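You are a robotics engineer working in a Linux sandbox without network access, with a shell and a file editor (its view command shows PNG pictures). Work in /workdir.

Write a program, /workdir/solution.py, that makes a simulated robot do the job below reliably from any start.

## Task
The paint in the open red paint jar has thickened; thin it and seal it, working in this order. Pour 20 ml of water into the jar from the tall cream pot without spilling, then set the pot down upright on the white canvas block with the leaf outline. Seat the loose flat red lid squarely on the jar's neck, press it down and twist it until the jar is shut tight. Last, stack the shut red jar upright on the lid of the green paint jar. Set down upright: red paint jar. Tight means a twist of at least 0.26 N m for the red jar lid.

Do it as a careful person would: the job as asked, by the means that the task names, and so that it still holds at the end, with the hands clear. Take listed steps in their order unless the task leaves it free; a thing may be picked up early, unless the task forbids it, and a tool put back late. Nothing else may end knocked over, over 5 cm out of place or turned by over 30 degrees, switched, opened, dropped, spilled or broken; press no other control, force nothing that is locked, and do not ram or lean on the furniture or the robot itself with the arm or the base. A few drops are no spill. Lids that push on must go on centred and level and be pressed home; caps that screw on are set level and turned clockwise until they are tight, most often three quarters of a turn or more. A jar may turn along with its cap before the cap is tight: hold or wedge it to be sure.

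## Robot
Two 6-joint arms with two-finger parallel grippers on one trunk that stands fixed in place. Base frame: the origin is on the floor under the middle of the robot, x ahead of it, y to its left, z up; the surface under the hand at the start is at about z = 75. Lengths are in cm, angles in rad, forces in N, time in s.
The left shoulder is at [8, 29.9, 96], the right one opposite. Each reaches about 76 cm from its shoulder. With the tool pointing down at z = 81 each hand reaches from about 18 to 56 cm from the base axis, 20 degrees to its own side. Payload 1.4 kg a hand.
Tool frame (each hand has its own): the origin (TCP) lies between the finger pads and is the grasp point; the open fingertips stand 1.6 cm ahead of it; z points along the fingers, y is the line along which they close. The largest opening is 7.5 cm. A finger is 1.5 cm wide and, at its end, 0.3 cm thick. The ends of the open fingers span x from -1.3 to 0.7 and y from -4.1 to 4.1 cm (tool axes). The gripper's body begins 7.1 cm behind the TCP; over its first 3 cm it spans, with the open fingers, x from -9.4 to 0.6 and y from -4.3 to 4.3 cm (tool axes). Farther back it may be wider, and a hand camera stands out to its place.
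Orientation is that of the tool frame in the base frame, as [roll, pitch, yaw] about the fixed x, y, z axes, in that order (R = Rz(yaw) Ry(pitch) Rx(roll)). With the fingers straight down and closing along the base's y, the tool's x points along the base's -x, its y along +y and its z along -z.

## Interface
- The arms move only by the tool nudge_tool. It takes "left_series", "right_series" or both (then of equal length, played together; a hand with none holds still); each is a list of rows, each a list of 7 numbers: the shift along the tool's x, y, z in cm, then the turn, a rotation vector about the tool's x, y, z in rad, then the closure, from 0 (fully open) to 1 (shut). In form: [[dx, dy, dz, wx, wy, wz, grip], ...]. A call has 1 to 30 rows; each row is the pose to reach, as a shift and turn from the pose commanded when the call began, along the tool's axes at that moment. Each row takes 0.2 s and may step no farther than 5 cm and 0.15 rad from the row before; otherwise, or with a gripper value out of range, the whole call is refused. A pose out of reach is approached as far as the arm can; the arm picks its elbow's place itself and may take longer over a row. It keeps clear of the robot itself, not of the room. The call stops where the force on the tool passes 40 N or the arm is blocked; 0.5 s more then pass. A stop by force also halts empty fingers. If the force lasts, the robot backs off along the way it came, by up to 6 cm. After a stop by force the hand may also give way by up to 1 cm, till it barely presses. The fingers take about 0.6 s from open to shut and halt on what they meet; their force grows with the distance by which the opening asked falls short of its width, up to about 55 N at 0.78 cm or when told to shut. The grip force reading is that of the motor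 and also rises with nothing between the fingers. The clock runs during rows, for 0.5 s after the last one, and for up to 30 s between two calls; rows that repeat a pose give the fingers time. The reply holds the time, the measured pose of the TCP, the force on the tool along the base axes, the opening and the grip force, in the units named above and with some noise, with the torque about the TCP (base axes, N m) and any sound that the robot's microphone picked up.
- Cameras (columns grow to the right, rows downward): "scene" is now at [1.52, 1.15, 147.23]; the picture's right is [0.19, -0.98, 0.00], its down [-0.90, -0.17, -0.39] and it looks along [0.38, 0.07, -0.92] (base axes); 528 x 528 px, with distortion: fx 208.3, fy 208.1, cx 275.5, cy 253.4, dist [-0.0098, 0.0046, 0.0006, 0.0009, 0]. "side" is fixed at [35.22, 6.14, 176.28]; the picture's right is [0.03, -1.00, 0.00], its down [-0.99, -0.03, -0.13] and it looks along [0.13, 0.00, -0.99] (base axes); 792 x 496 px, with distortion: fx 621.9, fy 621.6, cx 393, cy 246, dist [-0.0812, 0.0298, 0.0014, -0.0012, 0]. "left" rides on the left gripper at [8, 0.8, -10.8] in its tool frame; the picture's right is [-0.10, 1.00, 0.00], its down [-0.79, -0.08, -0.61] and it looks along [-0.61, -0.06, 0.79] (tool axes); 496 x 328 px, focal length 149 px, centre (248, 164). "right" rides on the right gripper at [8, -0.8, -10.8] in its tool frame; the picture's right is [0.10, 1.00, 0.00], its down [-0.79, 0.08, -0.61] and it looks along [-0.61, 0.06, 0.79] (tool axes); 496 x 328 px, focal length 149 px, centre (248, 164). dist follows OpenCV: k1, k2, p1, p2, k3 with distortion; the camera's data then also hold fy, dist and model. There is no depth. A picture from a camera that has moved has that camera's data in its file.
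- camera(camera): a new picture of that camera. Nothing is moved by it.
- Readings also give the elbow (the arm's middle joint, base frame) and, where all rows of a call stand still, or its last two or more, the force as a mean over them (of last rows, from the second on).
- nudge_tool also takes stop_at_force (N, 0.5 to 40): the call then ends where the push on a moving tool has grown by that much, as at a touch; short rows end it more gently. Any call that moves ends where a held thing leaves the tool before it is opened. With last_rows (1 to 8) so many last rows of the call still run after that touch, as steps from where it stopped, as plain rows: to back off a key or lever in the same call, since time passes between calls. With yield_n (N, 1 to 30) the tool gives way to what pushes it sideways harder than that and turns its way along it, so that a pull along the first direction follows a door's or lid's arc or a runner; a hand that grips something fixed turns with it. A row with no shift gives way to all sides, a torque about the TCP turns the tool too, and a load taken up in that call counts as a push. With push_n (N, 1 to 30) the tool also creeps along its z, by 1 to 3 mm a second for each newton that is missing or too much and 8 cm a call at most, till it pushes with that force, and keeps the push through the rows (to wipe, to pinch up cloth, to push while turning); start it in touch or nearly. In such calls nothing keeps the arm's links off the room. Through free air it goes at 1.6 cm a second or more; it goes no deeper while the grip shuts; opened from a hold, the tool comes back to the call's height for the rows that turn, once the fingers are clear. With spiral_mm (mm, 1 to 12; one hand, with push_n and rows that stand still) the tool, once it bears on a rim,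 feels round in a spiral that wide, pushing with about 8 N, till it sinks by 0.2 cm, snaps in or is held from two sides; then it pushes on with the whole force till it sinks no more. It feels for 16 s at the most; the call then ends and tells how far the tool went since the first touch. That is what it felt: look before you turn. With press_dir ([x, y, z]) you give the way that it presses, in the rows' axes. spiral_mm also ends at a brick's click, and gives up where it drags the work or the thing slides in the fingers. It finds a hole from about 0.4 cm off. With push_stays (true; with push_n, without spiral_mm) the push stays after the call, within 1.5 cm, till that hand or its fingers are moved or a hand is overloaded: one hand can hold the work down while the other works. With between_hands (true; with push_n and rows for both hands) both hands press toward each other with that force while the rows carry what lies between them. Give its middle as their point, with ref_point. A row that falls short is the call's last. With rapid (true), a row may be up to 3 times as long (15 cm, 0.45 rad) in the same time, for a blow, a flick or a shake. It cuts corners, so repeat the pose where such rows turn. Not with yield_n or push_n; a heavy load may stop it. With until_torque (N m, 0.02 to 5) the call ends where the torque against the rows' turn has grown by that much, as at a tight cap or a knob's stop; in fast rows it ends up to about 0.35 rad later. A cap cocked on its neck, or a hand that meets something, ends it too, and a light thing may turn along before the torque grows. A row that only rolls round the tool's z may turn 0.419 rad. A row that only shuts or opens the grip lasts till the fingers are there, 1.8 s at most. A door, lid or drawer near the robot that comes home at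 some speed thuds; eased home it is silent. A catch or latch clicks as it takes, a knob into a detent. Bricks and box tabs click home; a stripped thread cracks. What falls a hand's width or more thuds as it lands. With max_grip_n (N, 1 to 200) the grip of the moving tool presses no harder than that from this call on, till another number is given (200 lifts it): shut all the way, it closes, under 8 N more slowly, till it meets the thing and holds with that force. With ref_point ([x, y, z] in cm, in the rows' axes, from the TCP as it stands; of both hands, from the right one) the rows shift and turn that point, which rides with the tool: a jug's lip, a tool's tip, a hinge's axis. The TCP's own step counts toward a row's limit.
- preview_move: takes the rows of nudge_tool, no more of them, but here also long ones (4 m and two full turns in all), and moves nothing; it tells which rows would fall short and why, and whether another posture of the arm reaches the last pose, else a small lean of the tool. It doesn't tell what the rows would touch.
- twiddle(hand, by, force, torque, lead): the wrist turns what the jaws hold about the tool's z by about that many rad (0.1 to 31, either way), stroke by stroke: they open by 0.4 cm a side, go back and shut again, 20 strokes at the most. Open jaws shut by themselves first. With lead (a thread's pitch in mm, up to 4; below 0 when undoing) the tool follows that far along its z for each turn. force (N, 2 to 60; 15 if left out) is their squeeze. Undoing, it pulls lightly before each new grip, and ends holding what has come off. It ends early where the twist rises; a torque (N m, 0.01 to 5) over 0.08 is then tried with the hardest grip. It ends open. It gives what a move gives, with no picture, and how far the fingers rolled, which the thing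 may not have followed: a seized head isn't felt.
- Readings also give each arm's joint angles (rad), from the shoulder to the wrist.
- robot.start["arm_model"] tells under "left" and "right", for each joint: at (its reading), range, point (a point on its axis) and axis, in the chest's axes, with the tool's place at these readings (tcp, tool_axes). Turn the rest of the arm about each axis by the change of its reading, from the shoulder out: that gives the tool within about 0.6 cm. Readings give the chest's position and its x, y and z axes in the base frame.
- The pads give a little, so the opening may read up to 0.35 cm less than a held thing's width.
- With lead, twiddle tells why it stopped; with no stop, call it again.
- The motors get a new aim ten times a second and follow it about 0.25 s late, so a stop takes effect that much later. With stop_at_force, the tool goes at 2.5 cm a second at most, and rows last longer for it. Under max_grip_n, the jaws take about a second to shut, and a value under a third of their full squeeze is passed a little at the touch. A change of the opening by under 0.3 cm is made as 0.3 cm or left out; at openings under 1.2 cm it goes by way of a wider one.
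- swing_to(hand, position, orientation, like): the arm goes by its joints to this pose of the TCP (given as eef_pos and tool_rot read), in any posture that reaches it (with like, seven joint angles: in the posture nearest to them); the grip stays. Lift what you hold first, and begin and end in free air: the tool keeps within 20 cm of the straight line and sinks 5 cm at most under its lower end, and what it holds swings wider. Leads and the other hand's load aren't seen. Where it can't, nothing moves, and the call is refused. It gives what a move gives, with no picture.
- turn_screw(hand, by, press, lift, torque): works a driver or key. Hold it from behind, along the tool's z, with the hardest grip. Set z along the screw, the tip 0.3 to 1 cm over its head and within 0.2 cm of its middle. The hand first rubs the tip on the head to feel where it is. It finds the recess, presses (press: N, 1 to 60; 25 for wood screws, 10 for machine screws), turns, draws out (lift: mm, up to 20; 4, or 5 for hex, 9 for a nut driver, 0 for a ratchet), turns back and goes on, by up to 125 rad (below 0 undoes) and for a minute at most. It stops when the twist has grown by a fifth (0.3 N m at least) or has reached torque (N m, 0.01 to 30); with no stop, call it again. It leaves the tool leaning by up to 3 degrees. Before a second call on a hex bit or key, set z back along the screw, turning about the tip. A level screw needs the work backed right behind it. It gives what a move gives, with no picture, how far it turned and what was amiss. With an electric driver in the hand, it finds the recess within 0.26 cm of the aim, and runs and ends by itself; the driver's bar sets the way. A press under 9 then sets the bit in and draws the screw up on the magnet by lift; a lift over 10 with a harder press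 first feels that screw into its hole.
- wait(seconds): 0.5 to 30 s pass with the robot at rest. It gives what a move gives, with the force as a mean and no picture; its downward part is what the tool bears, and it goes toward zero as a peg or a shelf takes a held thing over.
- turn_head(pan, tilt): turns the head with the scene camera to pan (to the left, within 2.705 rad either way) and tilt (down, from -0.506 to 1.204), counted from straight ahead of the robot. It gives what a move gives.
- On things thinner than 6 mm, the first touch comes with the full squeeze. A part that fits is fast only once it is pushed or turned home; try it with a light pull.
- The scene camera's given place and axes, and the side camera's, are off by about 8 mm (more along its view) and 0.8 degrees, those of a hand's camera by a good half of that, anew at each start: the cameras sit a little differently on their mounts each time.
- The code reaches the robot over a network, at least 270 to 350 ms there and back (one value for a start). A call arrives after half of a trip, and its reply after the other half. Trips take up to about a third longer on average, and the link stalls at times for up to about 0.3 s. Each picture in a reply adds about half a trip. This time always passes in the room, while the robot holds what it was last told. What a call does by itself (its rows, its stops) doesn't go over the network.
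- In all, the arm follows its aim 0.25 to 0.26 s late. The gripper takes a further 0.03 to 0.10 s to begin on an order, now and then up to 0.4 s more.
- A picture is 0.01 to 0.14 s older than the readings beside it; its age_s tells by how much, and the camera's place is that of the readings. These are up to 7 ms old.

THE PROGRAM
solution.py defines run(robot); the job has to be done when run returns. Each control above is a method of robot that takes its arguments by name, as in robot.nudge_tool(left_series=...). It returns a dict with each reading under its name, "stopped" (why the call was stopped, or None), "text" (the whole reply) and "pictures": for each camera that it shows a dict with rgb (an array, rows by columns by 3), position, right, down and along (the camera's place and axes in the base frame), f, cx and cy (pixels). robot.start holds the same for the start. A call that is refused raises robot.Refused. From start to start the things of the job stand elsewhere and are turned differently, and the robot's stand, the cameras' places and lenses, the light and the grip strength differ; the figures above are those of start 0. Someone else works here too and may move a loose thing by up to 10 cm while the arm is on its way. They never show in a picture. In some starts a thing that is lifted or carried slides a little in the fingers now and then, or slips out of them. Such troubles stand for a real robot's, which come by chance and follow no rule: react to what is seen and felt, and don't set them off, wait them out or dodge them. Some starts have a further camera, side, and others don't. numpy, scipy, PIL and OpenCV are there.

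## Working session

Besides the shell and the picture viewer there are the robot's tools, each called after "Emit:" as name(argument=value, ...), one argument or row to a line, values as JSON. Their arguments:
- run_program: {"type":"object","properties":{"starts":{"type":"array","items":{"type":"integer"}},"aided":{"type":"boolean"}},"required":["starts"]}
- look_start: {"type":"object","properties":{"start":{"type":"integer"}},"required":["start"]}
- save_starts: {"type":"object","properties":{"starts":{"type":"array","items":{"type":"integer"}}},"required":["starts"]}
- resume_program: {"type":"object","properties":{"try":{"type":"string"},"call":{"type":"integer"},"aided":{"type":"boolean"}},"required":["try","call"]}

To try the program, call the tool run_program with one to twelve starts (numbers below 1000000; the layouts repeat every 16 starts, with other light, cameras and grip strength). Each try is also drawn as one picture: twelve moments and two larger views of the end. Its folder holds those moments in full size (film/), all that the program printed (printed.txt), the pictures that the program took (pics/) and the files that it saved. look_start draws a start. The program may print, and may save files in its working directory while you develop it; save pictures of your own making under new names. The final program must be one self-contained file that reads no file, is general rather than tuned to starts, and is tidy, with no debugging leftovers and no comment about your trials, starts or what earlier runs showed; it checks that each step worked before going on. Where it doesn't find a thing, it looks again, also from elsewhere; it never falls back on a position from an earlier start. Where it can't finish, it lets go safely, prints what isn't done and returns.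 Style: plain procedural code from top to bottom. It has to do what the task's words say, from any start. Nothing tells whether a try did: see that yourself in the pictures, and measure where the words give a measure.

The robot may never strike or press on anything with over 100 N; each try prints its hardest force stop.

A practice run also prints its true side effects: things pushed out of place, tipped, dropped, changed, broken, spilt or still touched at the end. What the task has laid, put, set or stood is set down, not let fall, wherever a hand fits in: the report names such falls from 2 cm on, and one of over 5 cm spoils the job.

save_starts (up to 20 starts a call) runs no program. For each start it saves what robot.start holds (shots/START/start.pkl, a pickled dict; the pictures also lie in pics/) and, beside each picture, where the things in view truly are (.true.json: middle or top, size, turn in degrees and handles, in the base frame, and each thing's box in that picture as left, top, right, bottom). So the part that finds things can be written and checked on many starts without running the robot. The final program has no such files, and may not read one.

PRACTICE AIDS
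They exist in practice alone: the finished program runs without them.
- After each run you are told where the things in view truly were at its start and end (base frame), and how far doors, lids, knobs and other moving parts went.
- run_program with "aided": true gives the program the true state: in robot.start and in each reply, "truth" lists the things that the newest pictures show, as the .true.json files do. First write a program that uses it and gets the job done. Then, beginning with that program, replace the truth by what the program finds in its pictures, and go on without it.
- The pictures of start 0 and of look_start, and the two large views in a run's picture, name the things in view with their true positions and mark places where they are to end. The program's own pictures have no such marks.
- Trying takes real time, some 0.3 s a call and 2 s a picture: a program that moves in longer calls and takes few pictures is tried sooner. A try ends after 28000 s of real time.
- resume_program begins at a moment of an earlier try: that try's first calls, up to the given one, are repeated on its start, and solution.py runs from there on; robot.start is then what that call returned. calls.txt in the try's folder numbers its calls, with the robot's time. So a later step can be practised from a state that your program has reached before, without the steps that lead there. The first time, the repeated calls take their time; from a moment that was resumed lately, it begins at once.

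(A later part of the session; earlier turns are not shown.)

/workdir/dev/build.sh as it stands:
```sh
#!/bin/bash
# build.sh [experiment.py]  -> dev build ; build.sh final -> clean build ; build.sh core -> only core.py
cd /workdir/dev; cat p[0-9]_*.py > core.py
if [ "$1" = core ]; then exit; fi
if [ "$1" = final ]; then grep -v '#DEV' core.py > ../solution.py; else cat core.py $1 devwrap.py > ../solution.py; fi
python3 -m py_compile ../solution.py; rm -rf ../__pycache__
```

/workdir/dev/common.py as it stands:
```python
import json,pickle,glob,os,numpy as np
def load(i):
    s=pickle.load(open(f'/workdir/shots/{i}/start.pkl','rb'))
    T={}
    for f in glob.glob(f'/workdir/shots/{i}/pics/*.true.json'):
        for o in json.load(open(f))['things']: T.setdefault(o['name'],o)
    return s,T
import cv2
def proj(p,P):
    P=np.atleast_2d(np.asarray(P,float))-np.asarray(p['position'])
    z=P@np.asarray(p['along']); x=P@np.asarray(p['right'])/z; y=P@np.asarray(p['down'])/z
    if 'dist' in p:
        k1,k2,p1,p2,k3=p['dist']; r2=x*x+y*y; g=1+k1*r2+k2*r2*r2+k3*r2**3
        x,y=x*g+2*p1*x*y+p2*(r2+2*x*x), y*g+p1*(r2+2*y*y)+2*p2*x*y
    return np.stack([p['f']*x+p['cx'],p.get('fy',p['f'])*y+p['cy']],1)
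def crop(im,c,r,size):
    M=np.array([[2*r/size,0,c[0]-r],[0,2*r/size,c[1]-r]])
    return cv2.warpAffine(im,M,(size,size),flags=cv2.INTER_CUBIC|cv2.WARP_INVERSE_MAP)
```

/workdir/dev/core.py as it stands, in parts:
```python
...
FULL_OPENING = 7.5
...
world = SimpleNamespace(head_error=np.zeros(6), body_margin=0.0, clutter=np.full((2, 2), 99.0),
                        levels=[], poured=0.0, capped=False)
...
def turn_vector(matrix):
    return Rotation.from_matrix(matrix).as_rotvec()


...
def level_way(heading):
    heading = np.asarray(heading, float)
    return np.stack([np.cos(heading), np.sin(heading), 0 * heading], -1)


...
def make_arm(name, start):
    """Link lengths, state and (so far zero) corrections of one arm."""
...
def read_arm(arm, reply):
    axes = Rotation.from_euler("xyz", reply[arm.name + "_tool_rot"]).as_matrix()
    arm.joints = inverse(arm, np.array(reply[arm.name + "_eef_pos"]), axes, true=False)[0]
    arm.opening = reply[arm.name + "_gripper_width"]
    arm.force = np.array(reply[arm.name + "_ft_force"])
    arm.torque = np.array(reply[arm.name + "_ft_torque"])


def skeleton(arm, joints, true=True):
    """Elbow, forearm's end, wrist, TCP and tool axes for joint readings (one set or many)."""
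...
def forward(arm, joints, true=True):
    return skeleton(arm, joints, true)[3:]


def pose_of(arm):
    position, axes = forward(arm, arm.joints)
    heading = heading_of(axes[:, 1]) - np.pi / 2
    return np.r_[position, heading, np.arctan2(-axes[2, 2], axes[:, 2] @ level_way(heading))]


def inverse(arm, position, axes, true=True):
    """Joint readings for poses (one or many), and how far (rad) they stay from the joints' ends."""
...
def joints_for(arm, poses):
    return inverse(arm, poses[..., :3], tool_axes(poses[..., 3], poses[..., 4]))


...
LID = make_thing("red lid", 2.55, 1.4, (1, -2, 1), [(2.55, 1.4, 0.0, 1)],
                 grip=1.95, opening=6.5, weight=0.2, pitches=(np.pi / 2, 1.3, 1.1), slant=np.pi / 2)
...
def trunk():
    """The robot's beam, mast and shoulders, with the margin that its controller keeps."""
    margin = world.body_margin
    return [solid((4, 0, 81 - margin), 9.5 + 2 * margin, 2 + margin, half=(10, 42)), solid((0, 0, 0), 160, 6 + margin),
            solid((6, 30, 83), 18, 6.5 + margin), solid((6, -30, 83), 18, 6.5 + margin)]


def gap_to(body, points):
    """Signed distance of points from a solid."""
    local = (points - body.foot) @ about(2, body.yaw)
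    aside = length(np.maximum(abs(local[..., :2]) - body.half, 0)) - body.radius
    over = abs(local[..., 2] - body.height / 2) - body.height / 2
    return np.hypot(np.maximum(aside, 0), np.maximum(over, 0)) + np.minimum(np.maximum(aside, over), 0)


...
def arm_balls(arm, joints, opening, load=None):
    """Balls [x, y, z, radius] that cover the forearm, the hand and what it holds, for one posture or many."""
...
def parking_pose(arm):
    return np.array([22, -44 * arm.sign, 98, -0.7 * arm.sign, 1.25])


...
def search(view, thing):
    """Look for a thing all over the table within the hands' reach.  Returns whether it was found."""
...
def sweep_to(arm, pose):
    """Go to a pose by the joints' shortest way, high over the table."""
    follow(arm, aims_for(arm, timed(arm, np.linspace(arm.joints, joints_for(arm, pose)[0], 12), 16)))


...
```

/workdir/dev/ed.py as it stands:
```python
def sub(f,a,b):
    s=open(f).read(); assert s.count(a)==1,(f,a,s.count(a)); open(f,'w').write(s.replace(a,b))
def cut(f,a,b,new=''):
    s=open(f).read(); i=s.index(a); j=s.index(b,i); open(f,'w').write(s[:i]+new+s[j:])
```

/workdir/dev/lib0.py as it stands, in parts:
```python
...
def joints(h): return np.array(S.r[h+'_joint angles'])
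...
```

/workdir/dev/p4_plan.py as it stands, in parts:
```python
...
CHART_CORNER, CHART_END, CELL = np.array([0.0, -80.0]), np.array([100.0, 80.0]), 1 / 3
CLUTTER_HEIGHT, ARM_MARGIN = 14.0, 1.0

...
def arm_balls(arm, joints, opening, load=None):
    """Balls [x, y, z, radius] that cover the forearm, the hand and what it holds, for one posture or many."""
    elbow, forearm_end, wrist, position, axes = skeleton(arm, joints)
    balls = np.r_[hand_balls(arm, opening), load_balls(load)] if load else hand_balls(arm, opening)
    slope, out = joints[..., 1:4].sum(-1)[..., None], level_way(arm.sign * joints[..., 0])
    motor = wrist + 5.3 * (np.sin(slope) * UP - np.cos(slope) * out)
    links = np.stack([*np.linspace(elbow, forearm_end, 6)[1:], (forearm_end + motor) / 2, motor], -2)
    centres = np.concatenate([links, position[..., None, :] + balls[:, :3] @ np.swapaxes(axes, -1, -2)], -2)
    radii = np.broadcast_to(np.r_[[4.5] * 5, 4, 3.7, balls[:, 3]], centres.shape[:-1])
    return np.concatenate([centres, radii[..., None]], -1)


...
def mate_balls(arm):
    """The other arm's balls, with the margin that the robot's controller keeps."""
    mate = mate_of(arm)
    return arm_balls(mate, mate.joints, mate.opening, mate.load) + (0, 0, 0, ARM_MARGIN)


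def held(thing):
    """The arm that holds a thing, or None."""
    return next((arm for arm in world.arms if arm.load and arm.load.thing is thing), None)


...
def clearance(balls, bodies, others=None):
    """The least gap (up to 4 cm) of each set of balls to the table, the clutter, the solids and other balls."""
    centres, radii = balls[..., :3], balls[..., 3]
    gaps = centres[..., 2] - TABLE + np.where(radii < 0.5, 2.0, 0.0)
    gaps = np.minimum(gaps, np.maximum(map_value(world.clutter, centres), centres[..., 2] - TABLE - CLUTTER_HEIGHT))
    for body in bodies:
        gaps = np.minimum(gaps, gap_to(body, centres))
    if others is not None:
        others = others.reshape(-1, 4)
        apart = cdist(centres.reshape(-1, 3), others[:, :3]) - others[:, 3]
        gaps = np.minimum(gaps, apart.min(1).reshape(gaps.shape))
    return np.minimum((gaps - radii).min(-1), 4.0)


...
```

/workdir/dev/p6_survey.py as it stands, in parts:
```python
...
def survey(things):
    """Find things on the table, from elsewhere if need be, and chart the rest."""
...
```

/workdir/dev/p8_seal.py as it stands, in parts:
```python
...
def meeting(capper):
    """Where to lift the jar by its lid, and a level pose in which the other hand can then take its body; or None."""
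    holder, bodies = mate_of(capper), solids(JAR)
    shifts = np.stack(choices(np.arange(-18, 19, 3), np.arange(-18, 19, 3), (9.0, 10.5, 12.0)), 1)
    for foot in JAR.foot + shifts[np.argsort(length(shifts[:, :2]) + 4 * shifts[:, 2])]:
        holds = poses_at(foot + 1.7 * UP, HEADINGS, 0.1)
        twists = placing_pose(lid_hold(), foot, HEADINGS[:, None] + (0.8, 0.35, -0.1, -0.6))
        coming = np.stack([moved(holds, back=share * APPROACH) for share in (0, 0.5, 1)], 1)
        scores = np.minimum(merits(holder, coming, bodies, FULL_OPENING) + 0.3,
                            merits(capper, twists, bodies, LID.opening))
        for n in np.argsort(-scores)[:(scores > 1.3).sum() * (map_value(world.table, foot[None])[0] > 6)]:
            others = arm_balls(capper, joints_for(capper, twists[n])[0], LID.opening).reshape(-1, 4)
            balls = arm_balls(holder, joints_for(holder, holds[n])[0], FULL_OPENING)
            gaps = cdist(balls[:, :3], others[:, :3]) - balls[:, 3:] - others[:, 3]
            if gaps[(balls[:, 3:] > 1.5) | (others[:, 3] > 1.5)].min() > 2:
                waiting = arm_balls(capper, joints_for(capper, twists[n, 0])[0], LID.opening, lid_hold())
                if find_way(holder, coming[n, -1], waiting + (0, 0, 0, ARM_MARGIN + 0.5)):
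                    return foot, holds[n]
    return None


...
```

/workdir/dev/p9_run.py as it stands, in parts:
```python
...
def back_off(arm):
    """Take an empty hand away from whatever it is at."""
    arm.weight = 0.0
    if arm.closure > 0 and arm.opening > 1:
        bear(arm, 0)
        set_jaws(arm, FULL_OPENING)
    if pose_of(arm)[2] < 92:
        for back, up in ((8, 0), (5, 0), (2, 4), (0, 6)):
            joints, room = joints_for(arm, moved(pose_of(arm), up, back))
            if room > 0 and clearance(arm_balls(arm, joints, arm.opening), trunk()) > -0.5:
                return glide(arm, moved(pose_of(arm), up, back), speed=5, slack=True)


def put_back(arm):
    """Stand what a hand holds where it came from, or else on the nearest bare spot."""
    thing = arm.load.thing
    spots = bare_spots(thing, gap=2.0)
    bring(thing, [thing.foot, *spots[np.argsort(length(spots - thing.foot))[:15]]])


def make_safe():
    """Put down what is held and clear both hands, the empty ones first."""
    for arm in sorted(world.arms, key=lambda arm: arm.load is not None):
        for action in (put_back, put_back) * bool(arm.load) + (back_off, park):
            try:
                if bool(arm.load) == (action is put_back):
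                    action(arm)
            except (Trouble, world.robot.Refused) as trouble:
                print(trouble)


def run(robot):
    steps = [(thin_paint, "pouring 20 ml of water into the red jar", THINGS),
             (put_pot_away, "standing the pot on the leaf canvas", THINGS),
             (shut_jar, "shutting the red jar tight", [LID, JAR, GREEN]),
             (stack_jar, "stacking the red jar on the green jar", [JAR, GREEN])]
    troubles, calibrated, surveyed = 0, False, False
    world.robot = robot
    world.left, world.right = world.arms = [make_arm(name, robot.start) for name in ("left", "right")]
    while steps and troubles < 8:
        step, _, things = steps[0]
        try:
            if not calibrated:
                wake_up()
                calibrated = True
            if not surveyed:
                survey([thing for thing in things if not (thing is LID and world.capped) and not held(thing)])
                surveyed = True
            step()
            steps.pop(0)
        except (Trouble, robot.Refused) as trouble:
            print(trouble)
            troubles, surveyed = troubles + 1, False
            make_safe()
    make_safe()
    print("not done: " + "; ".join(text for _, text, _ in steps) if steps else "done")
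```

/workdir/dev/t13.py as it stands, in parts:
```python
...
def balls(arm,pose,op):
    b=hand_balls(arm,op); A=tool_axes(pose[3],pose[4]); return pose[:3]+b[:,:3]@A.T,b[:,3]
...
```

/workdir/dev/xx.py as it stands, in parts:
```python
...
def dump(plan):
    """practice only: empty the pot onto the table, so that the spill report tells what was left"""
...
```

```bash
cd /workdir/runs/082_start809 && awk '{printf "%s:%s:%s\n", $1,$2,substr($4,1,4)}' calls.txt | sed -n 235,330p | tr '\n' ' '; echo; ls pics | grep png | awk -F_ '$1>270 && $1<375' | tr '\n' ' '; ls film; cd /workdir/dev; cat rawdump.py | head -40; (for s in 809; do ./build.sh x0.py; done)
```

```text
235:503.7:nudg 236:510.6:nudg 237:512.6:nudg 238:513.7:nudg 239:514.8:nudg 240:522.4:nudg 241:524.5:nudg 242:525.5:nudg 243:526.6:nudg 244:527.7:nudg 245:528.9:nudg 246:531.6:nudg 247:532.7:nudg 248:534.5:nudg 249:537.0:nudg 250:538.4:wait 251:540.8:nudg 252:542.2:wait 253:544.6:nudg 254:546.0:wait 255:548.5:nudg 256:549.8:wait 257:552.3:nudg 258:553.6:wait 259:556.1:nudg 260:557.5:wait 261:560.0:nudg 262:561.3:wait 263:563.8:nudg 264:565.2:wait 265:567.6:nudg 266:569.0:wait 267:571.4:nudg 268:572.8:wait 269:574.2:nudg 270:575.5:nudg 271:580.4:nudg 272:581.5:nudg 273:582.6:nudg 274:583.6:nudg 275:585.3:nudg 276:587.8:nudg 277:589.2:wait 278:591.6:nudg 279:593.0:wait 280:595.1:nudg 281:596.4:wait 282:598.5:nudg 283:599.8:wait 284:602.1:nudg 285:603.4:wait 286:605.7:nudg 287:607.0:wait 288:609.3:nudg 289:610.6:wait 290:612.9:nudg 291:614.2:wait 292:615.7:nudg 293:616.8:nudg 294:619.3:nudg 295:620.4:nudg 296:623.0:nudg 297:624.2:nudg 298:628.7:nudg 299:634.3:nudg 300:635.7:turn 301:636.1:came 302:638.1:nudg 303:645.0:nudg 304:647.1:nudg 305:648.5:wait 306:648.8:came 307:652.1:nudg 308:653.2:nudg 309:654.3:nudg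 310:655.4:nudg 311:656.5:nudg 312:658.3:nudg 313:659.4:nudg 314:660.4:nudg 315:662.1:nudg 316:663.5:nudg 317:664.6:nudg 318:667.5:nudg 319:670.4:nudg 320:674.4:nudg 321:675.8:turn 322:676.1:came 323:678.2:turn 324:678.6:came 325:680.8:turn 326:681.2:came 327:684.9:nudg 328:686.3:wait 329:686.6:came 330:690.6:nudg 
347_scene.png 352_left.png 369_scene.png 371_scene.png 373_scene.png 00_0s.png
01_50s.png
02_127s.png
03_193s.png
04_311s.png
05_598s.png
06_676s.png
07_774s.png
08_866s.png
09_961s.png
10_1061s.png
11_1149s.png
import numpy as np
from scipy.spatial.transform import Rotation as Ro
def run(robot):
    r=robot.wait(seconds=0.5)
    s='left' if r['left_gripper_width']>3 else 'right'; o='right' if s=='left' else 'left'
    R=Ro.from_euler('xyz',r[s+'_tool_rot']).as_matrix(); g=1-(7.1-.75)/7.5
    away=np.sign((np.array(r[s+'_eef_pos'])-r[o+'_eef_pos'])@R[:,1])
    def go(shift,t,n):
        R=Ro.from_euler('xyz',robot.wait(seconds=0.5)[s+'_tool_rot']).as_matrix()
        q=robot.nudge_tool(**{s+'_series':[[*(np.array(shift)@R*k/n),0,t*k/n,0,g] for k in range(1,n+1)]})
        if q['stopped'] or 'out of reach' in q['text']: print(q['text'][:200])
    fw=np.cross(R[:,1],(0,0,1))
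    go((0,0,2.5),-0.3,5); go(-7*fw+(0,0,1),0,8); go((0,0,0),0.85,12); robot.wait(seconds=6)
```

View /workdir/runs/082_start809/film/05_598s.png

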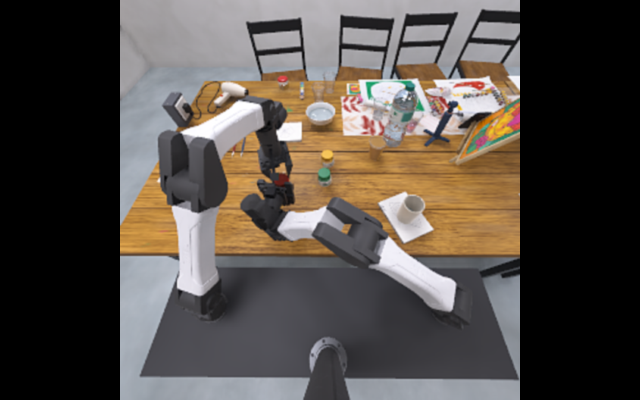

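```bash
cd /workdir && cat > solution.py <<'E'
import numpy as np,pickle
def show(r,tag):
    print(tag,' | '.join(l for l in r['text'].split('\n') if not l.startswith(('chest','head')) and 'elbow' not in l and 'gripper_force' not in l))
def run(robot):
    r=robot.wait(seconds=0.5); show(r,'W'); L=[r]
    rows=[[0,0,-0.75*k,0,0,0,0] for k in range(1,11)]
    p=robot.preview_move(right_series=rows); print(p['text'])
    r=robot.nudge_tool(right_series=rows); show(r,'N'); L.append(r)
    pickle.dump(L,open('raw.pkl','wb'))
E
```

```text
(no output)
```

Emit:
resume_program(
  try="082_start809",
  call=293,
)

```text
start 809: the program ran to its end; ended at 622 s after 3 calls; force stops 0; side effects: jar red/cap is still touched; picture: runs/083_start809/film.png
truly, at the start (base frame, cm): brush pot middle [33.3, -2.4, 80.0], turned 160.0 degrees; red paint jar middle [51.6, 23.0, 78.0], turned -49.0 degrees; leaf canvas block middle [37.5, -29.0, 75.8], turned -156.0 degrees; green paint jar middle [54.3, 2.0, 78.0], turned -45.0 degrees; red jar lid middle [33.3, 10.0, 75.7], turned 180.0 degrees; green jar lid middle [54.3, 2.0, 80.6], turned -45.0 degrees; yellow jar lid middle [64.3, 0.8, 80.6], turned -36.0 degrees
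truly, at the end (base frame, cm): brush pot middle [37.2, -29.0, 81.6], turned 126.0 degrees; red paint jar middle [44.4, 16.2, 87.0], turned -75.0 degrees; leaf canvas block middle [37.5, -29.0, 75.8], turned -156.0 degrees; green paint jar middle [54.3, 2.0, 78.0], turned -45.0 degrees; red jar lid middle [44.4, 16.3, 89.7], turned -48.0 degrees; green jar lid middle [54.3, 2.0, 80.6], turned -45.0 degrees; yellow jar lid middle [64.3, 0.8, 80.6], turned -36.0 degrees; yellow paint jar middle [64.3, 0.8, 78.0], turned -36.0 degrees; flower canvas block middle [84.0, 23.0, 75.8], turned -87.0 degrees; blue round brush middle [77.5, 42.0, 75.5], turned -175.0 degrees
truly, parts that move: bottle side tripod leg turns from 0 (shut) to 72 (open) degrees: -0 at the start, -0 to -0 on the way, -0 at the end
W time_s: 618.2 | left_eef_pos: [44.65, 16.47, 91.03] | left_tool_rot: [3.089, -0.038, -3.067] | left_ft_force: [-2.0, 1.0, -0.9] | left_mean force: [-1.76, 0.89, -1.03] | left_ft_torque: [-0.04, 0.01, 0.09] | left_gripper_width: 4.93 | left_joint angles: [0.311, 0.812, 0.0, 0.974, 1.412, 1.604, 0.386] | right_eef_pos: [43.2, 17.25, 87.45] | right_tool_rot: [2.119, 1.421, 2.005] | right_ft_force: [0.4, -1.3, -0.3] | right_mean force: [-0.98, -1.37, -0.45] | right_ft_torque: [-0.07, 0.0, -0.09] | right_gripper_width: 7.51 | right_joint angles: [1.162, 1.045, 0.0, 1.367, -0.583, 2.831, 0.375]
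every row is in reach
N time_s: 621.5 | left_eef_pos: [44.65, 16.45, 91.02] | left_tool_rot: [3.089, -0.038, -3.067] | left_ft_force: [-1.4, 1.0, -2.3] | left_ft_torque: [-0.02, 0.01, 0.08] | left_gripper_width: 4.93 | left_joint angles: [0.311, 0.812, 0.0, 0.974, 1.412, 1.606, 0.386] | right_eef_pos: [35.89, 18.23, 87.53] | right_tool_rot: [2.129, 1.415, 2.028] | right_ft_force: [1.6, 5.1, -2.7] | right_ft_torque: [0.0, 0.03, 0.1] | right_gripper_width: 7.51 | right_joint angles: [1.299, 0.969, 0.0, 1.457, -0.421, 2.948, 0.56] | right joints allow a turn about the tool's z of: [1.571, 0.0]
```

```bash
cd /workdir/dev && cat > x111.py <<'E'
def experiment(robot):
    world.robot=robot
    world.left, world.right = world.arms = [make_arm(name, robot.start) for name in ("left", "right")]
    for arm in world.arms:
        if pose_of(arm)[2] < 95: sweep_to(arm, pose_of(arm) + (-3, 0, 7, 0, 0))
        sweep_to(arm, parking_pose(arm))
    A=world.right; out=[]; shown=0
    for q3 in (-1.2,-0.5,0.3,1.2):
      for q5 in np.linspace(-2,2,9):
        for end in (0.06,3.08):
            q0=np.array([0.0,0.1,1.2,q3,np.pi/2,q5]); q1=q0.copy(); q1[4]=np.pi/2+np.sign(end-1.5)*0.7; q2=q0.copy(); q2[4]=end
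            path=np.r_[np.linspace(A.aim,q0,5)[1:],[(q0+q1)/2],np.linspace(q1,q2,22)]
            position, axes = forward(A, A.aim, true=False); there, turned = forward(A, path, true=False)
            rows = np.c_[(there - position) @ axes, turn_vector(axes.T @ turned), np.full(len(there), 0)]
            try: t=robot.preview_move(right_series=rows.tolist())['text']
            except robot.Refused as x: t='REF '+str(x)
            out.append((q3,q5,end,path,t))
    import pickle; pickle.dump(out,open('prev.pkl','wb'))
E
cat x0.py x111.py > xx.py; ./build.sh xx.py
```

```text
(no output)
```

Emit:
run_program(
  starts=[0],
  aided=true,
)

```text
start 0: the program ran to its end; ended at 36 s after 75 calls; force stops 0; side effects: none; picture: runs/084_start0/film.png
truly, at the start (base frame, cm): brush pot middle [50.1, 9.2, 80.0], turned -2.0 degrees; red paint jar middle [53.0, 31.9, 78.0], turned -171.0 degrees; leaf canvas block middle [42.8, -15.1, 75.8], turned 84.0 degrees; green paint jar middle [63.0, 11.8, 78.0], turned -45.0 degrees; red jar lid middle [42.0, 19.8, 75.7], turned -180.0 degrees; juice cup middle [73.6, -16.0, 79.9], turned 180.0 degrees; water bottle middle [83.2, -25.6, 89.4], turned 158.0 degrees
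truly, at the end (base frame, cm): brush pot middle [50.1, 9.2, 80.0], turned -2.0 degrees; red paint jar middle [53.0, 31.9, 78.0], turned -171.0 degrees; leaf canvas block middle [42.8, -15.1, 75.8], turned 84.0 degrees; green paint jar middle [63.0, 11.8, 78.0], turned -45.0 degrees; red jar lid middle [42.0, 19.8, 75.7], turned -180.0 degrees
[25] every row is in reach : 
#26   [26] right hand would fall short : row 17 (row 17: the arm is stretched; short by 0.4 cm and 5.061 rad; another posture of the arm reaches the last pose)
#27   [27] every row is in reach : 
#28   [28] right hand would fall short : row 27 (row 27: the arm can't take that pose from this posture; short by 0.4 cm and 4.957 rad; another posture of the arm reaches the last pose)
#29   [29] every row is in reach : 
#30   [30] every row is in reach : 
#31   [31] every row is in reach : 
#32   [32] every row is in reach : 
#33   [33] every row is in reach : 
#34   [34] every row is in reach : 
#35   [35] every row is in reach : 
#36   [36] every row is in reach : 
#37   [37] every row is in reach : 
#38   [38] every row is in reach : 
#39   [39] right hand would fall short : row 20 (row 20: the arm is stretched; short by 0.5 cm and 5.149 rad; another posture of the arm reaches the last pose)
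#40   [40] right hand would fall short : row 9 (row 9: the arm is stretched; short by 0.5 cm and 5.044 rad; another posture of the arm reaches the last pose)
#41   [41] every row is in reach : 
#42   [42] right hand would fall short : row 22 (row 22: the arm can't take that pose from this posture; short by 0.5 cm and 4.765 rad; another posture of the arm reaches the last pose)
#43   [43] every row is in reach : 
#44   [44] every row is in reach : 
#45   [45] every row is in reach : 
#46   [46] every row is in reach : 
#47   [47] every row is in reach : 
#48   [48] every row is in reach : 
#49   [49] every row is in reach : 
#50   [50] every row is in reach : 
#51   [51] every row is in reach : 
#52   [52] every row is in reach : 
#53   [53] every row is in reach : 
#54   [54] every row is in reach : 
#55   [55] every row is in reach : 
#56   [56] every row is in reach : 
#57   [57] every row is in reach : 
#58   [58] every row is in reach : 
#59   [59] every row is in reach : 
#60   [60] every row is in reach : 
#61   [61] every row is in reach : 
#62   [62] every row is in reach : 
#63   [63] every row is in reach : 
#64   [64] every row is in reach : 
#65   [65] every row is in reach : 
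#66   [66] every row is in reach : 
#67   [67] every row is in reach : 
#68   [68] every row is in reach : 
#69   [69] every row is in reach : 
#70   [70] every row is in reach : 
#71   [71] every row is in reach : 
#72   [72] every row is in reach : 
#73   [73] every row is in reach : 
#74   [74] every row is in reach : 
#75   [75] every row is in reach :
```

```bash
cd /workdir/dev && ./build.sh core >/dev/null; cat > t112.py <<'E'
from off import *
D=pickle.load(open('/workdir/runs/084_start0/log.pkl','rb'))
world.left,world.right=world.arms=[make_arm(n,D['start']) for n in('left','right')]
L=pickle.load(open('/workdir/runs/083_start809/raw.pkl','rb'))
for r in L:
    for a in world.arms: read_arm(a,r)
    A,B=world.right,world.left
    print('R',[np.round(x,1) for x in skeleton(A,A.joints)[:4]],'\nL',B.base,[np.round(x,1) for x in skeleton(B,B.joints)[:4]])
    a,b=arm_balls(A,A.joints,7.5),arm_balls(B,B.joints,5)
    for t in trunk():
        g=gap_to(t,a[:,:3])-a[:,3]; print('  trunk',t.foot,'gap %.2f'%g.min(),g.argmin(),a[g.argmin()])
    G=cdist(a[:,:3],b[:,:3])-a[:,3,None]-b[:,3]; print('  mate',G.min(),np.unravel_index(G.argmin(),G.shape))
    sh=B.base+B.shoulder*level_way(B.sign*B.joints[0]); up=np.linspace(sh,skeleton(B,B.joints)[0],12)
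    G=cdist(a[:,:3],up)-a[:,3,None]; print('  upper arm axis',G.min(),np.unravel_index(G.argmin(),G.shape),len(a))
E
python3 t112.py
```

```text
R [array([ 15.9,  -7.2, 109.2]), array([24.2, 11.9, 95. ]), array([27. , 18.5, 93.1]), array([43.2, 17.3, 87.4])] 
L [ 6.   30.   96.01] [array([ 26.1,  23.6, 114.2]), array([ 50.1,  15.9, 114.8]), array([ 49.7,  16. , 107.5]), array([44.6, 16.5, 91. ])]
  trunk [ 4.  0. 81.] gap 4.80 4 [24.15 11.9  94.98  4.5 ]
  trunk [0. 0. 0.] gap 7.35 0 [ 17.53  -3.38 106.39   4.5 ]
  trunk [ 6. 30. 83.] gap 13.56 59 [26.13 18.55 93.16  3.1 ]
  trunk [  6. -30.  83.] gap 18.65 0 [ 17.53  -3.38 106.39   4.5 ]
  mate 1.383616457007119 (np.int64(13), np.int64(7))
  upper arm axis 10.01851528089096 (np.int64(6), np.int64(7)) 65
R [array([ 12.4,  -7.1, 110.9]), array([17.9, 12.8, 96.4]), array([19.7, 19.2, 93.2]), array([35.9, 18.2, 87.5])] 
L [ 6.   30.   96.01] [array([ 26.1,  23.5, 114.2]), array([ 50.1,  15.8, 114.8]), array([ 49.7,  16. , 107.5]), array([44.7, 16.4, 91. ])]
  trunk [ 4.  0. 81.] gap 0.89 59 [18.83 19.28 93.31  3.1 ]
  trunk [0. 0. 0.] gap 3.34 0 [ 13.48  -3.13 108.03   4.5 ]
  trunk [ 6. 30. 83.] gap 6.50 6 [20.3  21.38 98.04  3.7 ]
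  trunk [  6. -30.  83.] gap 18.02 0 [ 13.48  -3.13 108.03   4.5 ]
  mate 6.484638284671313 (np.int64(9), np.int64(7))
  upper arm axis 5.495495615379981 (np.int64(6), np.int64(5)) 65
```

```bash
cd /workdir && cat > solution.py <<'E'
import numpy as np,pickle
from scipy.spatial.transform import Rotation as Ro
def run(robot):
    r=robot.wait(seconds=0.5); L=[r]
    R=Ro.from_euler('xyz',r['right_tool_rot']).as_matrix()
    for d in ((-12,0,0),(-12,0,3),(-12,0,-2),(-12,4,1),(-12,-4,1),(-12,-4,-2),(-10,0,8)):
        rows=[[*(np.array(d)@R*k/24),0,0,0,0] for k in range(1,25)]
        print(d,robot.preview_move(right_series=rows)['text'][:230])
    for k in range(14):
        d=np.array((-5,0.6,0.7)) if k==0 else np.array((-.5,.06,.07))
        r=robot.nudge_tool(right_series=[[*(d@R*j/2),0,0,0,0] for j in (1,2)]); L.append(r)
        print(r['right_eef_pos'],[l for l in r['text'].split('\n') if 'allow' in l or 'reach' in l])
    pickle.dump(L,open('raw.pkl','wb'))
E
```

```text
(no output)
```

Emit:
resume_program(
  try="082_start809",
  call=293,
)

```text
start 809: the program ran to its end; ended at 639 s after 22 calls; force stops 0; side effects: jar red/cap is still touched; picture: runs/085_start809/film.png
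truly, at the start (base frame, cm): brush pot middle [33.3, -2.4, 80.0], turned 160.0 degrees; red paint jar middle [51.6, 23.0, 78.0], turned -49.0 degrees; leaf canvas block middle [37.5, -29.0, 75.8], turned -156.0 degrees; green paint jar middle [54.3, 2.0, 78.0], turned -45.0 degrees; red jar lid middle [33.3, 10.0, 75.7], turned 180.0 degrees; green jar lid middle [54.3, 2.0, 80.6], turned -45.0 degrees; yellow jar lid middle [64.3, 0.8, 80.6], turned -36.0 degrees
truly, at the end (base frame, cm): brush pot middle [37.2, -29.0, 81.6], turned 126.0 degrees; red paint jar middle [44.4, 16.2, 87.0], turned -75.0 degrees; leaf canvas block middle [37.5, -29.0, 75.8], turned -156.0 degrees; green paint jar middle [54.3, 2.0, 78.0], turned -45.0 degrees; red jar lid middle [44.4, 16.2, 89.7], turned -49.0 degrees; green jar lid middle [54.3, 2.0, 80.6], turned -45.0 degrees; yellow jar lid middle [64.3, 0.8, 80.6], turned -36.0 degrees; yellow paint jar middle [64.3, 0.8, 78.0], turned -36.0 degrees; flower canvas block middle [84.0, 23.0, 75.8], turned -87.0 degrees; blue round brush middle [77.5, 42.0, 75.5], turned -175.0 degrees
 (row 12: the arm would meet the other arm; short by 0.4 cm and 0.0 rad; no clear posture reaches the last pose from here; it does with the tool tu
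[38.34, 17.87, 87.33] ["right joints allow a turn about the tool's z of: [1.571, -2.618]"]
[37.99, 18.01, 87.64] ["right joints allow a turn about the tool's z of: [1.571, -2.618]"]
[37.43, 18.22, 87.77] ["right joints allow a turn about the tool's z of: [1.571, -2.443]"]
[36.83, 18.22, 87.85] ["right joints allow a turn about the tool's z of: [1.571, -0.175]"]
[36.44, 18.34, 87.77] ["right joints allow a turn about the tool's z of: [1.571, 0.0]"]
[36.08, 18.38, 87.9] ["right joints allow a turn about the tool's z of: [1.571, 0.0]"]
[36.07, 18.38, 87.9] ['right hand out of reach, approached as far as the arm can: row 2 (row 2: the arm would meet the other arm; short by 0.5 cm and 0.0 rad)', "right joints allow a turn about the tool's z of: [1.571, 0.0]"]
[36.07, 18.38, 87.9] ['right hand out of reach, approached as far as the arm can: row 2 (row 2: the arm would meet the other arm; short by 0.4 cm and 0.0 rad)', "right joints allow a turn about the tool's z of: [1.571, 0.0]"]
[36.06, 18.39, 87.9] ['right hand out of reach, approached as far as the arm can: row 1 (row 1: the arm would meet the other arm; short by 0.3 cm and 0.0 rad)', "right joints allow a turn about the tool's z of: [1.571, 0.0]"]
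[36.05, 18.39, 87.91] ['right hand out of reach, approached as far as the arm can: row 2 (row 2: the arm would meet the other arm; short by 0.5 cm and 0.0 rad)', "right joints allow a turn about the tool's z of: [1.571, 0.0]"]
[36.04, 18.39, 87.91] ['right hand out of reach, approached as far as the arm can: row 2 (row 2: the arm would meet the other arm; short by 0.5 cm and 0.0 rad)', "right joints allow a turn about the tool's z of: [1.571, 0.0]"]
[36.03, 18.39, 87.92] ['right hand out of reach, approached as far as the arm can: row 2 (row 2: the arm would meet the other arm; short by 0.5 cm and 0.0 rad)', "right joints allow a turn about the tool's z of: [1.571, 0.0]"]
[36.03, 18.39, 87.92] ['right hand out of reach, approached as far as the arm can: row 2 (row 2: the arm would meet the other arm; short by 0.5 cm and 0.0 rad)', "right joints allow a turn about the tool's z of: [1.571, 0.0]"]
[36.02, 18.41, 87.94] ['right hand out of reach, approached as far as the arm can: row 2 (row 2: the arm would meet the other arm; short by 0.6 cm and 0.0 rad)', "right joints allow a turn about the tool's z of: [1.571, 0.0]"]
```

```bash
cd /workdir/dev && head -7 ../runs/085_start809/printed.txt | cut -c1-150; cat > t113.py <<'E'
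import glob,os,re
from off import *
D=pickle.load(open('/workdir/runs/084_start0/log.pkl','rb'))
world.left,world.right=world.arms=[make_arm(n,D['start']) for n in('left','right')]
r=pickle.load(open('/workdir/runs/085_start809/raw.pkl','rb'))[0]
for a in world.arms: read_arm(a,r)
A,B=world.right,world.left; p,R=forward(A,A.joints)
up=np.linspace(B.base,skeleton(B,B.joints)[0],13)
for l in open('/workdir/runs/085_start809/printed.txt').read().split('\n')[:7]:
    d=np.array(eval(l[:l.index(')')+1])); m=re.search(r'\(row (\d+): ([^;]*)',l); k=int(m[1])-.7 if m else 24
    q=inverse(A,p+d*k/24,R)[0]; a=arm_balls(A,q,7.5); G=cdist(a[:,:3],up)-a[:,3,None]
    print(d,m and m.groups(),'upper %.2f'%G.min(),np.unravel_index(G.argmin(),G.shape),'trunk',[round((gap_to(t,a[:,:3])-a[:,3]).min(),1) for t in trunk()])
E
python3 t113.py
```

```text
(-12, 0, 0) right hand would fall short: row 21, 22, 23, 24 (row 21: the arm would meet the other arm; short by 0.5 cm and 0.0 rad; no clear posture r
(-12, 0, 3) right hand would fall short: row 16, 17, 18, 19, 20, 21, 22, 23, 24 (row 16: the arm would meet the other arm; short by 0.8 cm and 0.0 rad
(-12, 0, -2) every row is in reach
(-12, 4, 1) right hand would fall short: row 14, 15, 16, 17, 18, 19, 20, 21, 22, 23, 24 (row 14: the arm would meet the other arm; short by 0.7 cm and
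(-12, -4, 1) every row is in reach
(-12, -4, -2) every row is in reach
(-10, 0, 8) right hand would fall short: row 12, 13, 14, 15, 16, 17, 18, 19, 20, 21, 22, 23, 24 (row 12: the arm would meet the other arm; short by 0.
[-12   0   0] ('21', 'the arm would meet the other arm') upper 5.37 (np.int64(6), np.int64(5)) trunk [np.float64(-0.4), np.float64(1.9), np.float64(4.1), np.float64(17.7)]
[-12   0   3] ('16', 'the arm would meet the other arm') upper 5.28 (np.int64(6), np.int64(6)) trunk [np.float64(2.1), np.float64(3.3), np.float64(6.6), np.float64(17.6)]
[-12   0  -2] None upper 5.96 (np.int64(6), np.int64(3)) trunk [np.float64(-2.4), np.float64(0.9), np.float64(2.2), np.float64(17.9)]
[-12   4   1] ('14', 'the arm would meet the other arm') upper 5.46 (np.int64(6), np.int64(6)) trunk [np.float64(1.6), np.float64(3.5), np.float64(6.4), np.float64(18.6)]
[-12  -4   1] None upper 7.31 (np.int64(6), np.int64(5)) trunk [np.float64(0.5), np.float64(1.3), np.float64(5.3), np.float64(16.2)]
[-12  -4  -2] None upper 8.85 (np.int64(6), np.int64(4)) trunk [np.float64(-2.4), np.float64(1.3), np.float64(5.3), np.float64(16.4)]
[-10   0   8] ('12', 'the arm would meet the other arm') upper 5.36 (np.int64(6), np.int64(8)) trunk [np.float64(5.3), np.float64(4.7), np.float64(9.3), np.float64(17.8)]
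```

```bash
cd /workdir/dev && python3 - <<'E'
from ed import *
sub('p4_plan.py','''    """Balls [x, y, z, radius] that cover the forearm, the hand and what it holds, for one posture or many."""''','''    """Balls [x, y, z, radius] that cover the arm, the hand and what it holds, for one posture or many."""''')
sub('p4_plan.py',"""    links = np.stack([*np.linspace(elbow, forearm_end, 6)[1:], (forearm_end + motor) / 2, motor], -2)
""","""    links = np.stack([*np.linspace(arm.base, elbow, UPPER_ARM_BALLS + 1)[1:], *np.linspace(elbow, forearm_end, 6)[1:],
                      (forearm_end + motor) / 2, motor], -2)
""")
sub('p4_plan.py',"np.r_[[4.5] * 5, 4, 3.7, balls[:, 3]]","np.r_[[5] * UPPER_ARM_BALLS, [4.5] * 5, 4, 3.7, balls[:, 3]]")
sub('p4_plan.py',"CLUTTER_HEIGHT, ARM_MARGIN = 14.0, 1.0","CLUTTER_HEIGHT, ARM_MARGIN, UPPER_ARM_BALLS = 14.0, 1.0, 5")
sub('p4_plan.py',"""        gaps = np.minimum(gaps, gap_to(body, centres))
    if others""","""        gaps = np.minimum(gaps, gap_to(body, centres))
    gaps[..., :UPPER_ARM_BALLS] = np.inf    # the upper arm stands on the trunk, and only the other arm can meet it
    if others""")
sub('p4_plan.py',"mate.load) + (0, 0, 0, ARM_MARGIN)","mate.load) + (0, 0, 0, ARM_MARGIN + world.body_margin)")
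sub('p8_seal.py',"""            balls = arm_balls(holder, joints_for(holder, holds[n])[0], FULL_OPENING)
""","""            balls = arm_balls(holder, joints_for(holder, coming[n])[0], FULL_OPENING).reshape(-1, 4)
""")
sub('p9_run.py',"""clearance(arm_balls(arm, joints, arm.opening), trunk()) > -0.5""","""clearance(arm_balls(arm, joints, arm.opening), trunk(), mate_balls(arm)) > -0.5""")
sub('p9_run.py',"""                survey([thing for thing in things if not (thing is LID and world.capped) and not held(thing)])
""","""                empty_hands()
                survey([thing for thing in things if not (thing is LID and world.capped)])
""")
sub('p9_run.py','''def make_safe():''','''def empty_hands():
    """A step is begun anew only with nothing in the hands."""
    for arm in world.arms:
        if arm.load:
            put_back(arm)


def make_safe():''')
E
grep -n "clearance(" p*.py | cut -c1-150; grep -n "pitches\|slant" p2*.py p3*.py; python3 - <<'E'
import pickle,glob
for d in ('058_start100','059_start404','060_start500','062_start628','057_start308'):
    D=pickle.load(open(f'/workdir/runs/{d}/log.pkl','rb')); T={}
    for e in [dict(reply=D['start'])]+D['log'][:52]:
        if not isinstance(e['reply'],tuple):
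            for o in e['reply'].get('truth',[]): T[o['name']]=o['centre']
    print(d,{k:T.get(k) for k in('red paint jar','brush pot','red jar lid')})
    print(''.join(l for l in open(f'/workdir/runs/{d}/debug.txt') if 'sight red jar' in l or 'plan' in l)[:330])
E
cat p6_survey.py | sed -n 95,196p; cat fake.py
```

```text
p4_plan.py:91:def clearance(balls, bodies, others=None):
p4_plan.py:113:        gaps = clearance(arm_balls(arm, joints[reached], opening, load), bodies, others).min(-1)
p4_plan.py:141:            gaps = clearance(arm_balls(arm, path, arm.opening, arm.load), bodies, others)
p8_gauge.py:90:        free = (room > 0) & (clearance(arm_balls(arm, joints, arm.opening), solids(JAR), mate_balls(arm)) > -0.5)
p9_run.py:100:            if room > 0 and clearance(arm_balls(arm, joints, arm.opening), trunk(), mate_balls(arm)) > -0.5:
p3_find.py:11:                 grip=1.95, opening=6.5, weight=0.2, pitches=(np.pi / 2, 1.3, 1.1), slant=np.pi / 2)
p3_find.py:13:                 grip=3.2, opening=7.5, weight=1.8, pitches=(np.pi / 2, 1.3, 1.0, 0.8, 0.64), slant=np.pi / 2)
p3_find.py:15:                 grip=5.5, opening=7.5, weight=3.0, pitches=(0.55, 0.7, 0.85, 1.1, 1.35, np.pi / 2), slant=0.55)
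058_start100 {'red paint jar': [50.8, -2.9, 78.0], 'brush pot': [50.0, -11.3, 80.0], 'red jar lid': [42.0, 2.7, 75.7]}
#56 sight red jar [51.56 -3.53 75.  ] moved [0.56 0.14 0.  ] score 0.55
#56 plan right p0.55 [34  6 75] False h 2.27 sw 0.4 side 1.57 bare 0.11
#60 sight red jar [51.54 -3.47 75.  ] moved [-0.02  0.06  0.  ] score 0.41
#79 sight red jar [34.06  6.12 75.  ] moved [0.06 0.12 0.  ] score 0.61
#79 plan right p0.55 [34.06  6.12 75.  
059_start404 {'red paint jar': [50.8, -2.9, 78.0], 'brush pot': [50.0, -11.3, 80.0], 'red jar lid': [42.0, 2.7, 75.7]}
#56 sight red jar [51.55 -3.49 75.  ] moved [0.22 0.18 0.  ] score 0.51
#56 plan right p0.55 [34  6 75] False h 2.44 sw 0.8 side 1.74 bare 0.50
#61 sight red jar [51.83 -3.83 75.  ] moved [ 0.28 -0.34  0.  ] score 0.45
#82 sight red jar [34.    6.18 75.  ] moved [0.   0.18 0.  ] score 0.51
#82 plan right p0.55 [34  6 75] False h
060_start500 {'red paint jar': [50.8, -2.9, 78.0], 'brush pot': [50.0, -11.3, 80.0], 'red jar lid': [42.0, 2.7, 75.7]}
#56 sight red jar [51.57 -3.45 75.  ] moved [0.24 0.22 0.  ] score 0.51
#59 sight red jar [51.65 -3.73 75.  ] moved [ 0.08 -0.28  0.  ] score 0.38
#59 plan right p0.55 [36 -4 75] False h 2.27 sw 0.4 side 1.57 bare 0.45
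#64 sight red jar [51.71 -3.69 75.  ] moved [0.06 0.04 0.  ] score 0.51
#86 sight red jar [35.88 -3.9  75.  ] m
062_start628 {'red paint jar': [50.8, -2.9, 78.0], 'brush pot': [50.0, -11.3, 80.0], 'red jar lid': [42.0, 2.7, 75.7]}
#56 sight red jar [51.57 -3.51 75.  ] moved [0.24 0.16 0.  ] score 0.53
#59 sight red jar [51.49 -3.61 75.  ] moved [-0.08 -0.1   0.  ] score 0.40
#59 plan right p0.55 [34  6 75] False h 2.27 sw 0.4 side 1.57 bare 0.53
#64 sight red jar [51.81 -3.89 75.  ] moved [ 0.32 -0.28  0.  ] score 0.50
#84 sight red jar [33.66  6.2  75.  
057_start308 {'red paint jar': [50.8, -2.9, 78.0], 'brush pot': [50.0, -11.3, 80.0], 'red jar lid': [42.0, 2.7, 75.7]}
#56 sight red jar [51.61 -3.49 75.  ] moved [0.28 0.18 0.  ] score 0.56
#56 plan right p0.55 [34  6 75] False h 2.27 sw 0.4 side 1.57 bare 0.28
#61 sight red jar [51.95 -4.05 75.  ] moved [ 0.34 -0.56  0.  ] score 0.65
#86 sight red jar [33.94  6.28 75.  ] moved [-0.06  0.28  0.  ] score 0.61
#86 plan right p0.55 [34  6 75] Fals
    while scores.max() > 0.52 and len(found) < 12:
        n = np.unravel_index(scores.argmax(), scores.shape)
        foot, rim = locate(view, thing, points[n], 1.5, yaws[n])
        if thing is CANVAS:
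            found.append((scores[n] - reach[n] / 100, points[n], yaws[n]))
        elif thing is JAR and not world.capped:
            found.append((scores[n], points[n], yaws[n]))
        elif rim > 0.3:
            found.append((scores[n] + rim, foot, yaws[n]))
        scores[length(points - points[n]) < (12 if thing is CANVAS else 2)] = 0
    if found:
        _, thing.foot, thing.yaw = max(found, key=lambda entry: entry[0])
    return bool(found)


def chart_table(view):
    """Chart how far each cell lies within the table's top, which is the hull of the wood in a picture."""
    wood = ndimage.binary_opening(charted(view, wood_mask(view.rgb)) > 0.5, iterations=3)
    world.table = CELL * ndimage.distance_transform_edt(hull_of(np.argwhere(wood)[:, ::-1], wood.shape))


def chart_clutter(view):
    """Chart how far each cell is from other things on the table, and from anything but bare table in plain view."""
    robot, things = covered_by(view, robot_solids(), 2.0), covered_by(view, solids()[len(trunk()):], 2.0)
    table = hull_of(project(view, chart_points()[world.table > 0]), robot.shape)
    strange = table & ~colours_of(view.rgb).plain & ~robot & ~things
    clutter = np.any([ndimage.binary_opening(charted(view, strange, z) > 0.5, iterations=4) for z in (0, 3, 6)], 0)
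    world.clutter = CELL * ndimage.distance_transform_edt(~clutter) if clutter.any() else np.full(clutter.shape, 99.0)
    world.bare = CELL * ndimage.distance_transform_edt((world.table > 0) & ~clutter & (charted(view, ~robot) > 0.99))


def align_head(view, close_views):
    """Correct the head camera's pose so that it shows the round things where the hands' cameras saw them."""
    tops, pixels = [], []
    chart_table(view)
    for thing in (LID, POT, GREEN):
        if search(view, thing):
            off_middle = [length(project(close, thing.foot) - close.middle * (1, 0.6)) for close in close_views]
            fits = [locate(close_views[n], thing, thing.foot, reach=4.0) for n in np.argsort(off_middle)[:5]]
            foot, score = max(fits, key=lambda fit: fit[1])
            if score > 0.5:
                tops.append(foot + thing.height * UP)
                pixels.append(project(view, thing.foot + thing.height * UP))
    world.head_error = least_squares(head_misses, np.zeros(6), loss="soft_l1", args=(view, tops, pixels)).x


def head_misses(error, view, points, pixels):
    """How far, each against its usual size, the points miss their pixels and the head camera is off its given pose."""
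    world.head_error = error
    place_view(view)
    misses = [project(view, point) - pixel for point, pixel in zip(points, pixels)]
    return np.r_[np.ravel(misses) / 0.7, error / (0.6, 0.6, 1.0, 0.012, 0.012, 0.012)]


def viewpoints(arm):
    """Poses from which a hand's camera sees the table from many sides."""
    reach, bearing, heading, pitch, z = np.array([
        (34, 0.35, 0.0, 1.45, 93), (40, 0.6, 0.95, 1.3, 91), (38, 0.75, -0.95, 1.4, 92), (53, 0.7, 0.0, 0.95, 91),
        (41, 0.6, -0.8, 0.9, 91), (42, 0.5, 0.7, 0.9, 91), (42, 0.85, 0.0, 1.5, 90)]).T
    places = at_height(arm.base, 0) + reach[:, None] * level_way(arm.sign * bearing) + z[:, None] * UP
    return poses_at(places, arm.sign * (bearing + heading), pitch)


def sweep_to(arm, pose):
    """Go to a pose by the joints' shortest way, high over the table."""
    follow(arm, aims_for(arm, timed(arm, np.linspace(arm.joints, joints_for(arm, pose)[0], 12), 16)))


def overview(pan=0.0):
    note(world.robot.turn_head(pan=pan, tilt=1.0))
    return look("scene")


def hand_views():
    """Pictures of the table from each hand's viewpoints in turn."""
    for arm in world.arms:
        for pose in viewpoints(arm):
            sweep_to(arm, pose)
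            pause()
            yield look(arm.name)
        sweep_to(arm, parking_pose(arm))


def survey(things):
    """Find things on the table, from elsewhere if need be, and chart the rest."""
    for arm in world.arms:
        park(arm)
    first = overview()
    chart_table(first)
    for thing in things:
        thing.foot = None
    for view in chain([first], map(overview, (-0.5, 0.5)), hand_views()):
        missing = [thing.name for thing in things if thing.foot is None and not search(view, thing)]
        if not missing:
            break
    for arm in world.arms:
        park(arm)
    chart_clutter(first)
    if missing:
        raise Trouble("not found: " + ", ".join(missing))
    if POT in things and gap_to(CANVAS, POT.foot + UP) < 0:
        POT.foot = POT.foot + CANVAS.height * UP
import core,pickle,json,glob,numpy as np
from core import *
np.set_printoptions(precision=2,suppress=True,linewidth=200)
NAMES=dict(zip([t.name for t in THINGS],('red jar lid','red paint jar','brush pot','green paint jar','leaf canvas block')))
def layout(n):
    S=pickle.load(open(f'/workdir/shots/{n}/start.pkl','rb')); T={}
    for f in glob.glob(f'/workdir/shots/{n}/pics/*.true.json'):
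        d=json.load(open(f)); d=d if isinstance(d,list) else d.get('things',d)
        for o in d: T[o['name']]=o
    world.left,world.right=world.arms=[make_arm(n,S) for n in('left','right')]
    for a in world.arms: a.joints=a.aim=joints_for(a,parking_pose(a))[0]
    for t in THINGS: t.foot=at_height(T[NAMES[t.name]]['centre'],75)
    CANVAS.yaw=np.radians(T['leaf canvas block']['yaw']); JAR.yaw=np.radians(T['red paint jar']['yaw']+90)
    return S,T
import os
def charts(n):
    """table/clutter charts from a recorded run of the same layout, or a plain table"""
    import off,ds
    r=[r for r in ds.RUNS[:-1] if int(r.split('start')[1])%16==n]
    f=f'cache/chart{n}.pkl'
    if not os.path.exists(f):
        D,V,T=off.setup(r[0] if r else ds.RUNS[3 if n==13 else 6]); v=V[0]
        for a in world.arms: read_arm(a,D['log'][v.call-2]['reply'])
        for t in THINGS: t.foot=None
        chart_table(v); [search(v,t) for t in THINGS]; chart_clutter(v)
        pickle.dump((world.table,world.clutter,world.bare),open(f,'wb'))
    world.table,world.clutter,world.bare=pickle.load(open(f,'rb')); world.head_error=np.zeros(6)
def real(run):
    """state after the first survey of a recorded run"""
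    import off
    set_capped(False)
    D,V,T=off.setup(run); f=f'cache/real_{run}.pkl'
    v=[v for v in V if not v.arm][1]
    for a in world.arms: read_arm(a,D['log'][v.call-2]['reply']); a.aim=a.joints
    if not os.path.exists(f):
        for t in THINGS: t.foot=None; t.doubts=[]
        chart_table(v); [search(v,t) for t in THINGS]; chart_clutter(v)
        pickle.dump((world.table,world.clutter,world.bare,[(t.foot,t.yaw) for t in THINGS]),open(f,'wb'))
    world.table,world.clutter,world.bare,P=pickle.load(open(f,'rb'))
    for t,(foot,yaw) in zip(THINGS,P): t.foot,t.yaw=foot,yaw
    JAR.yaw=np.radians(v.truth['red paint jar']['yaw']+90)
    return v
```

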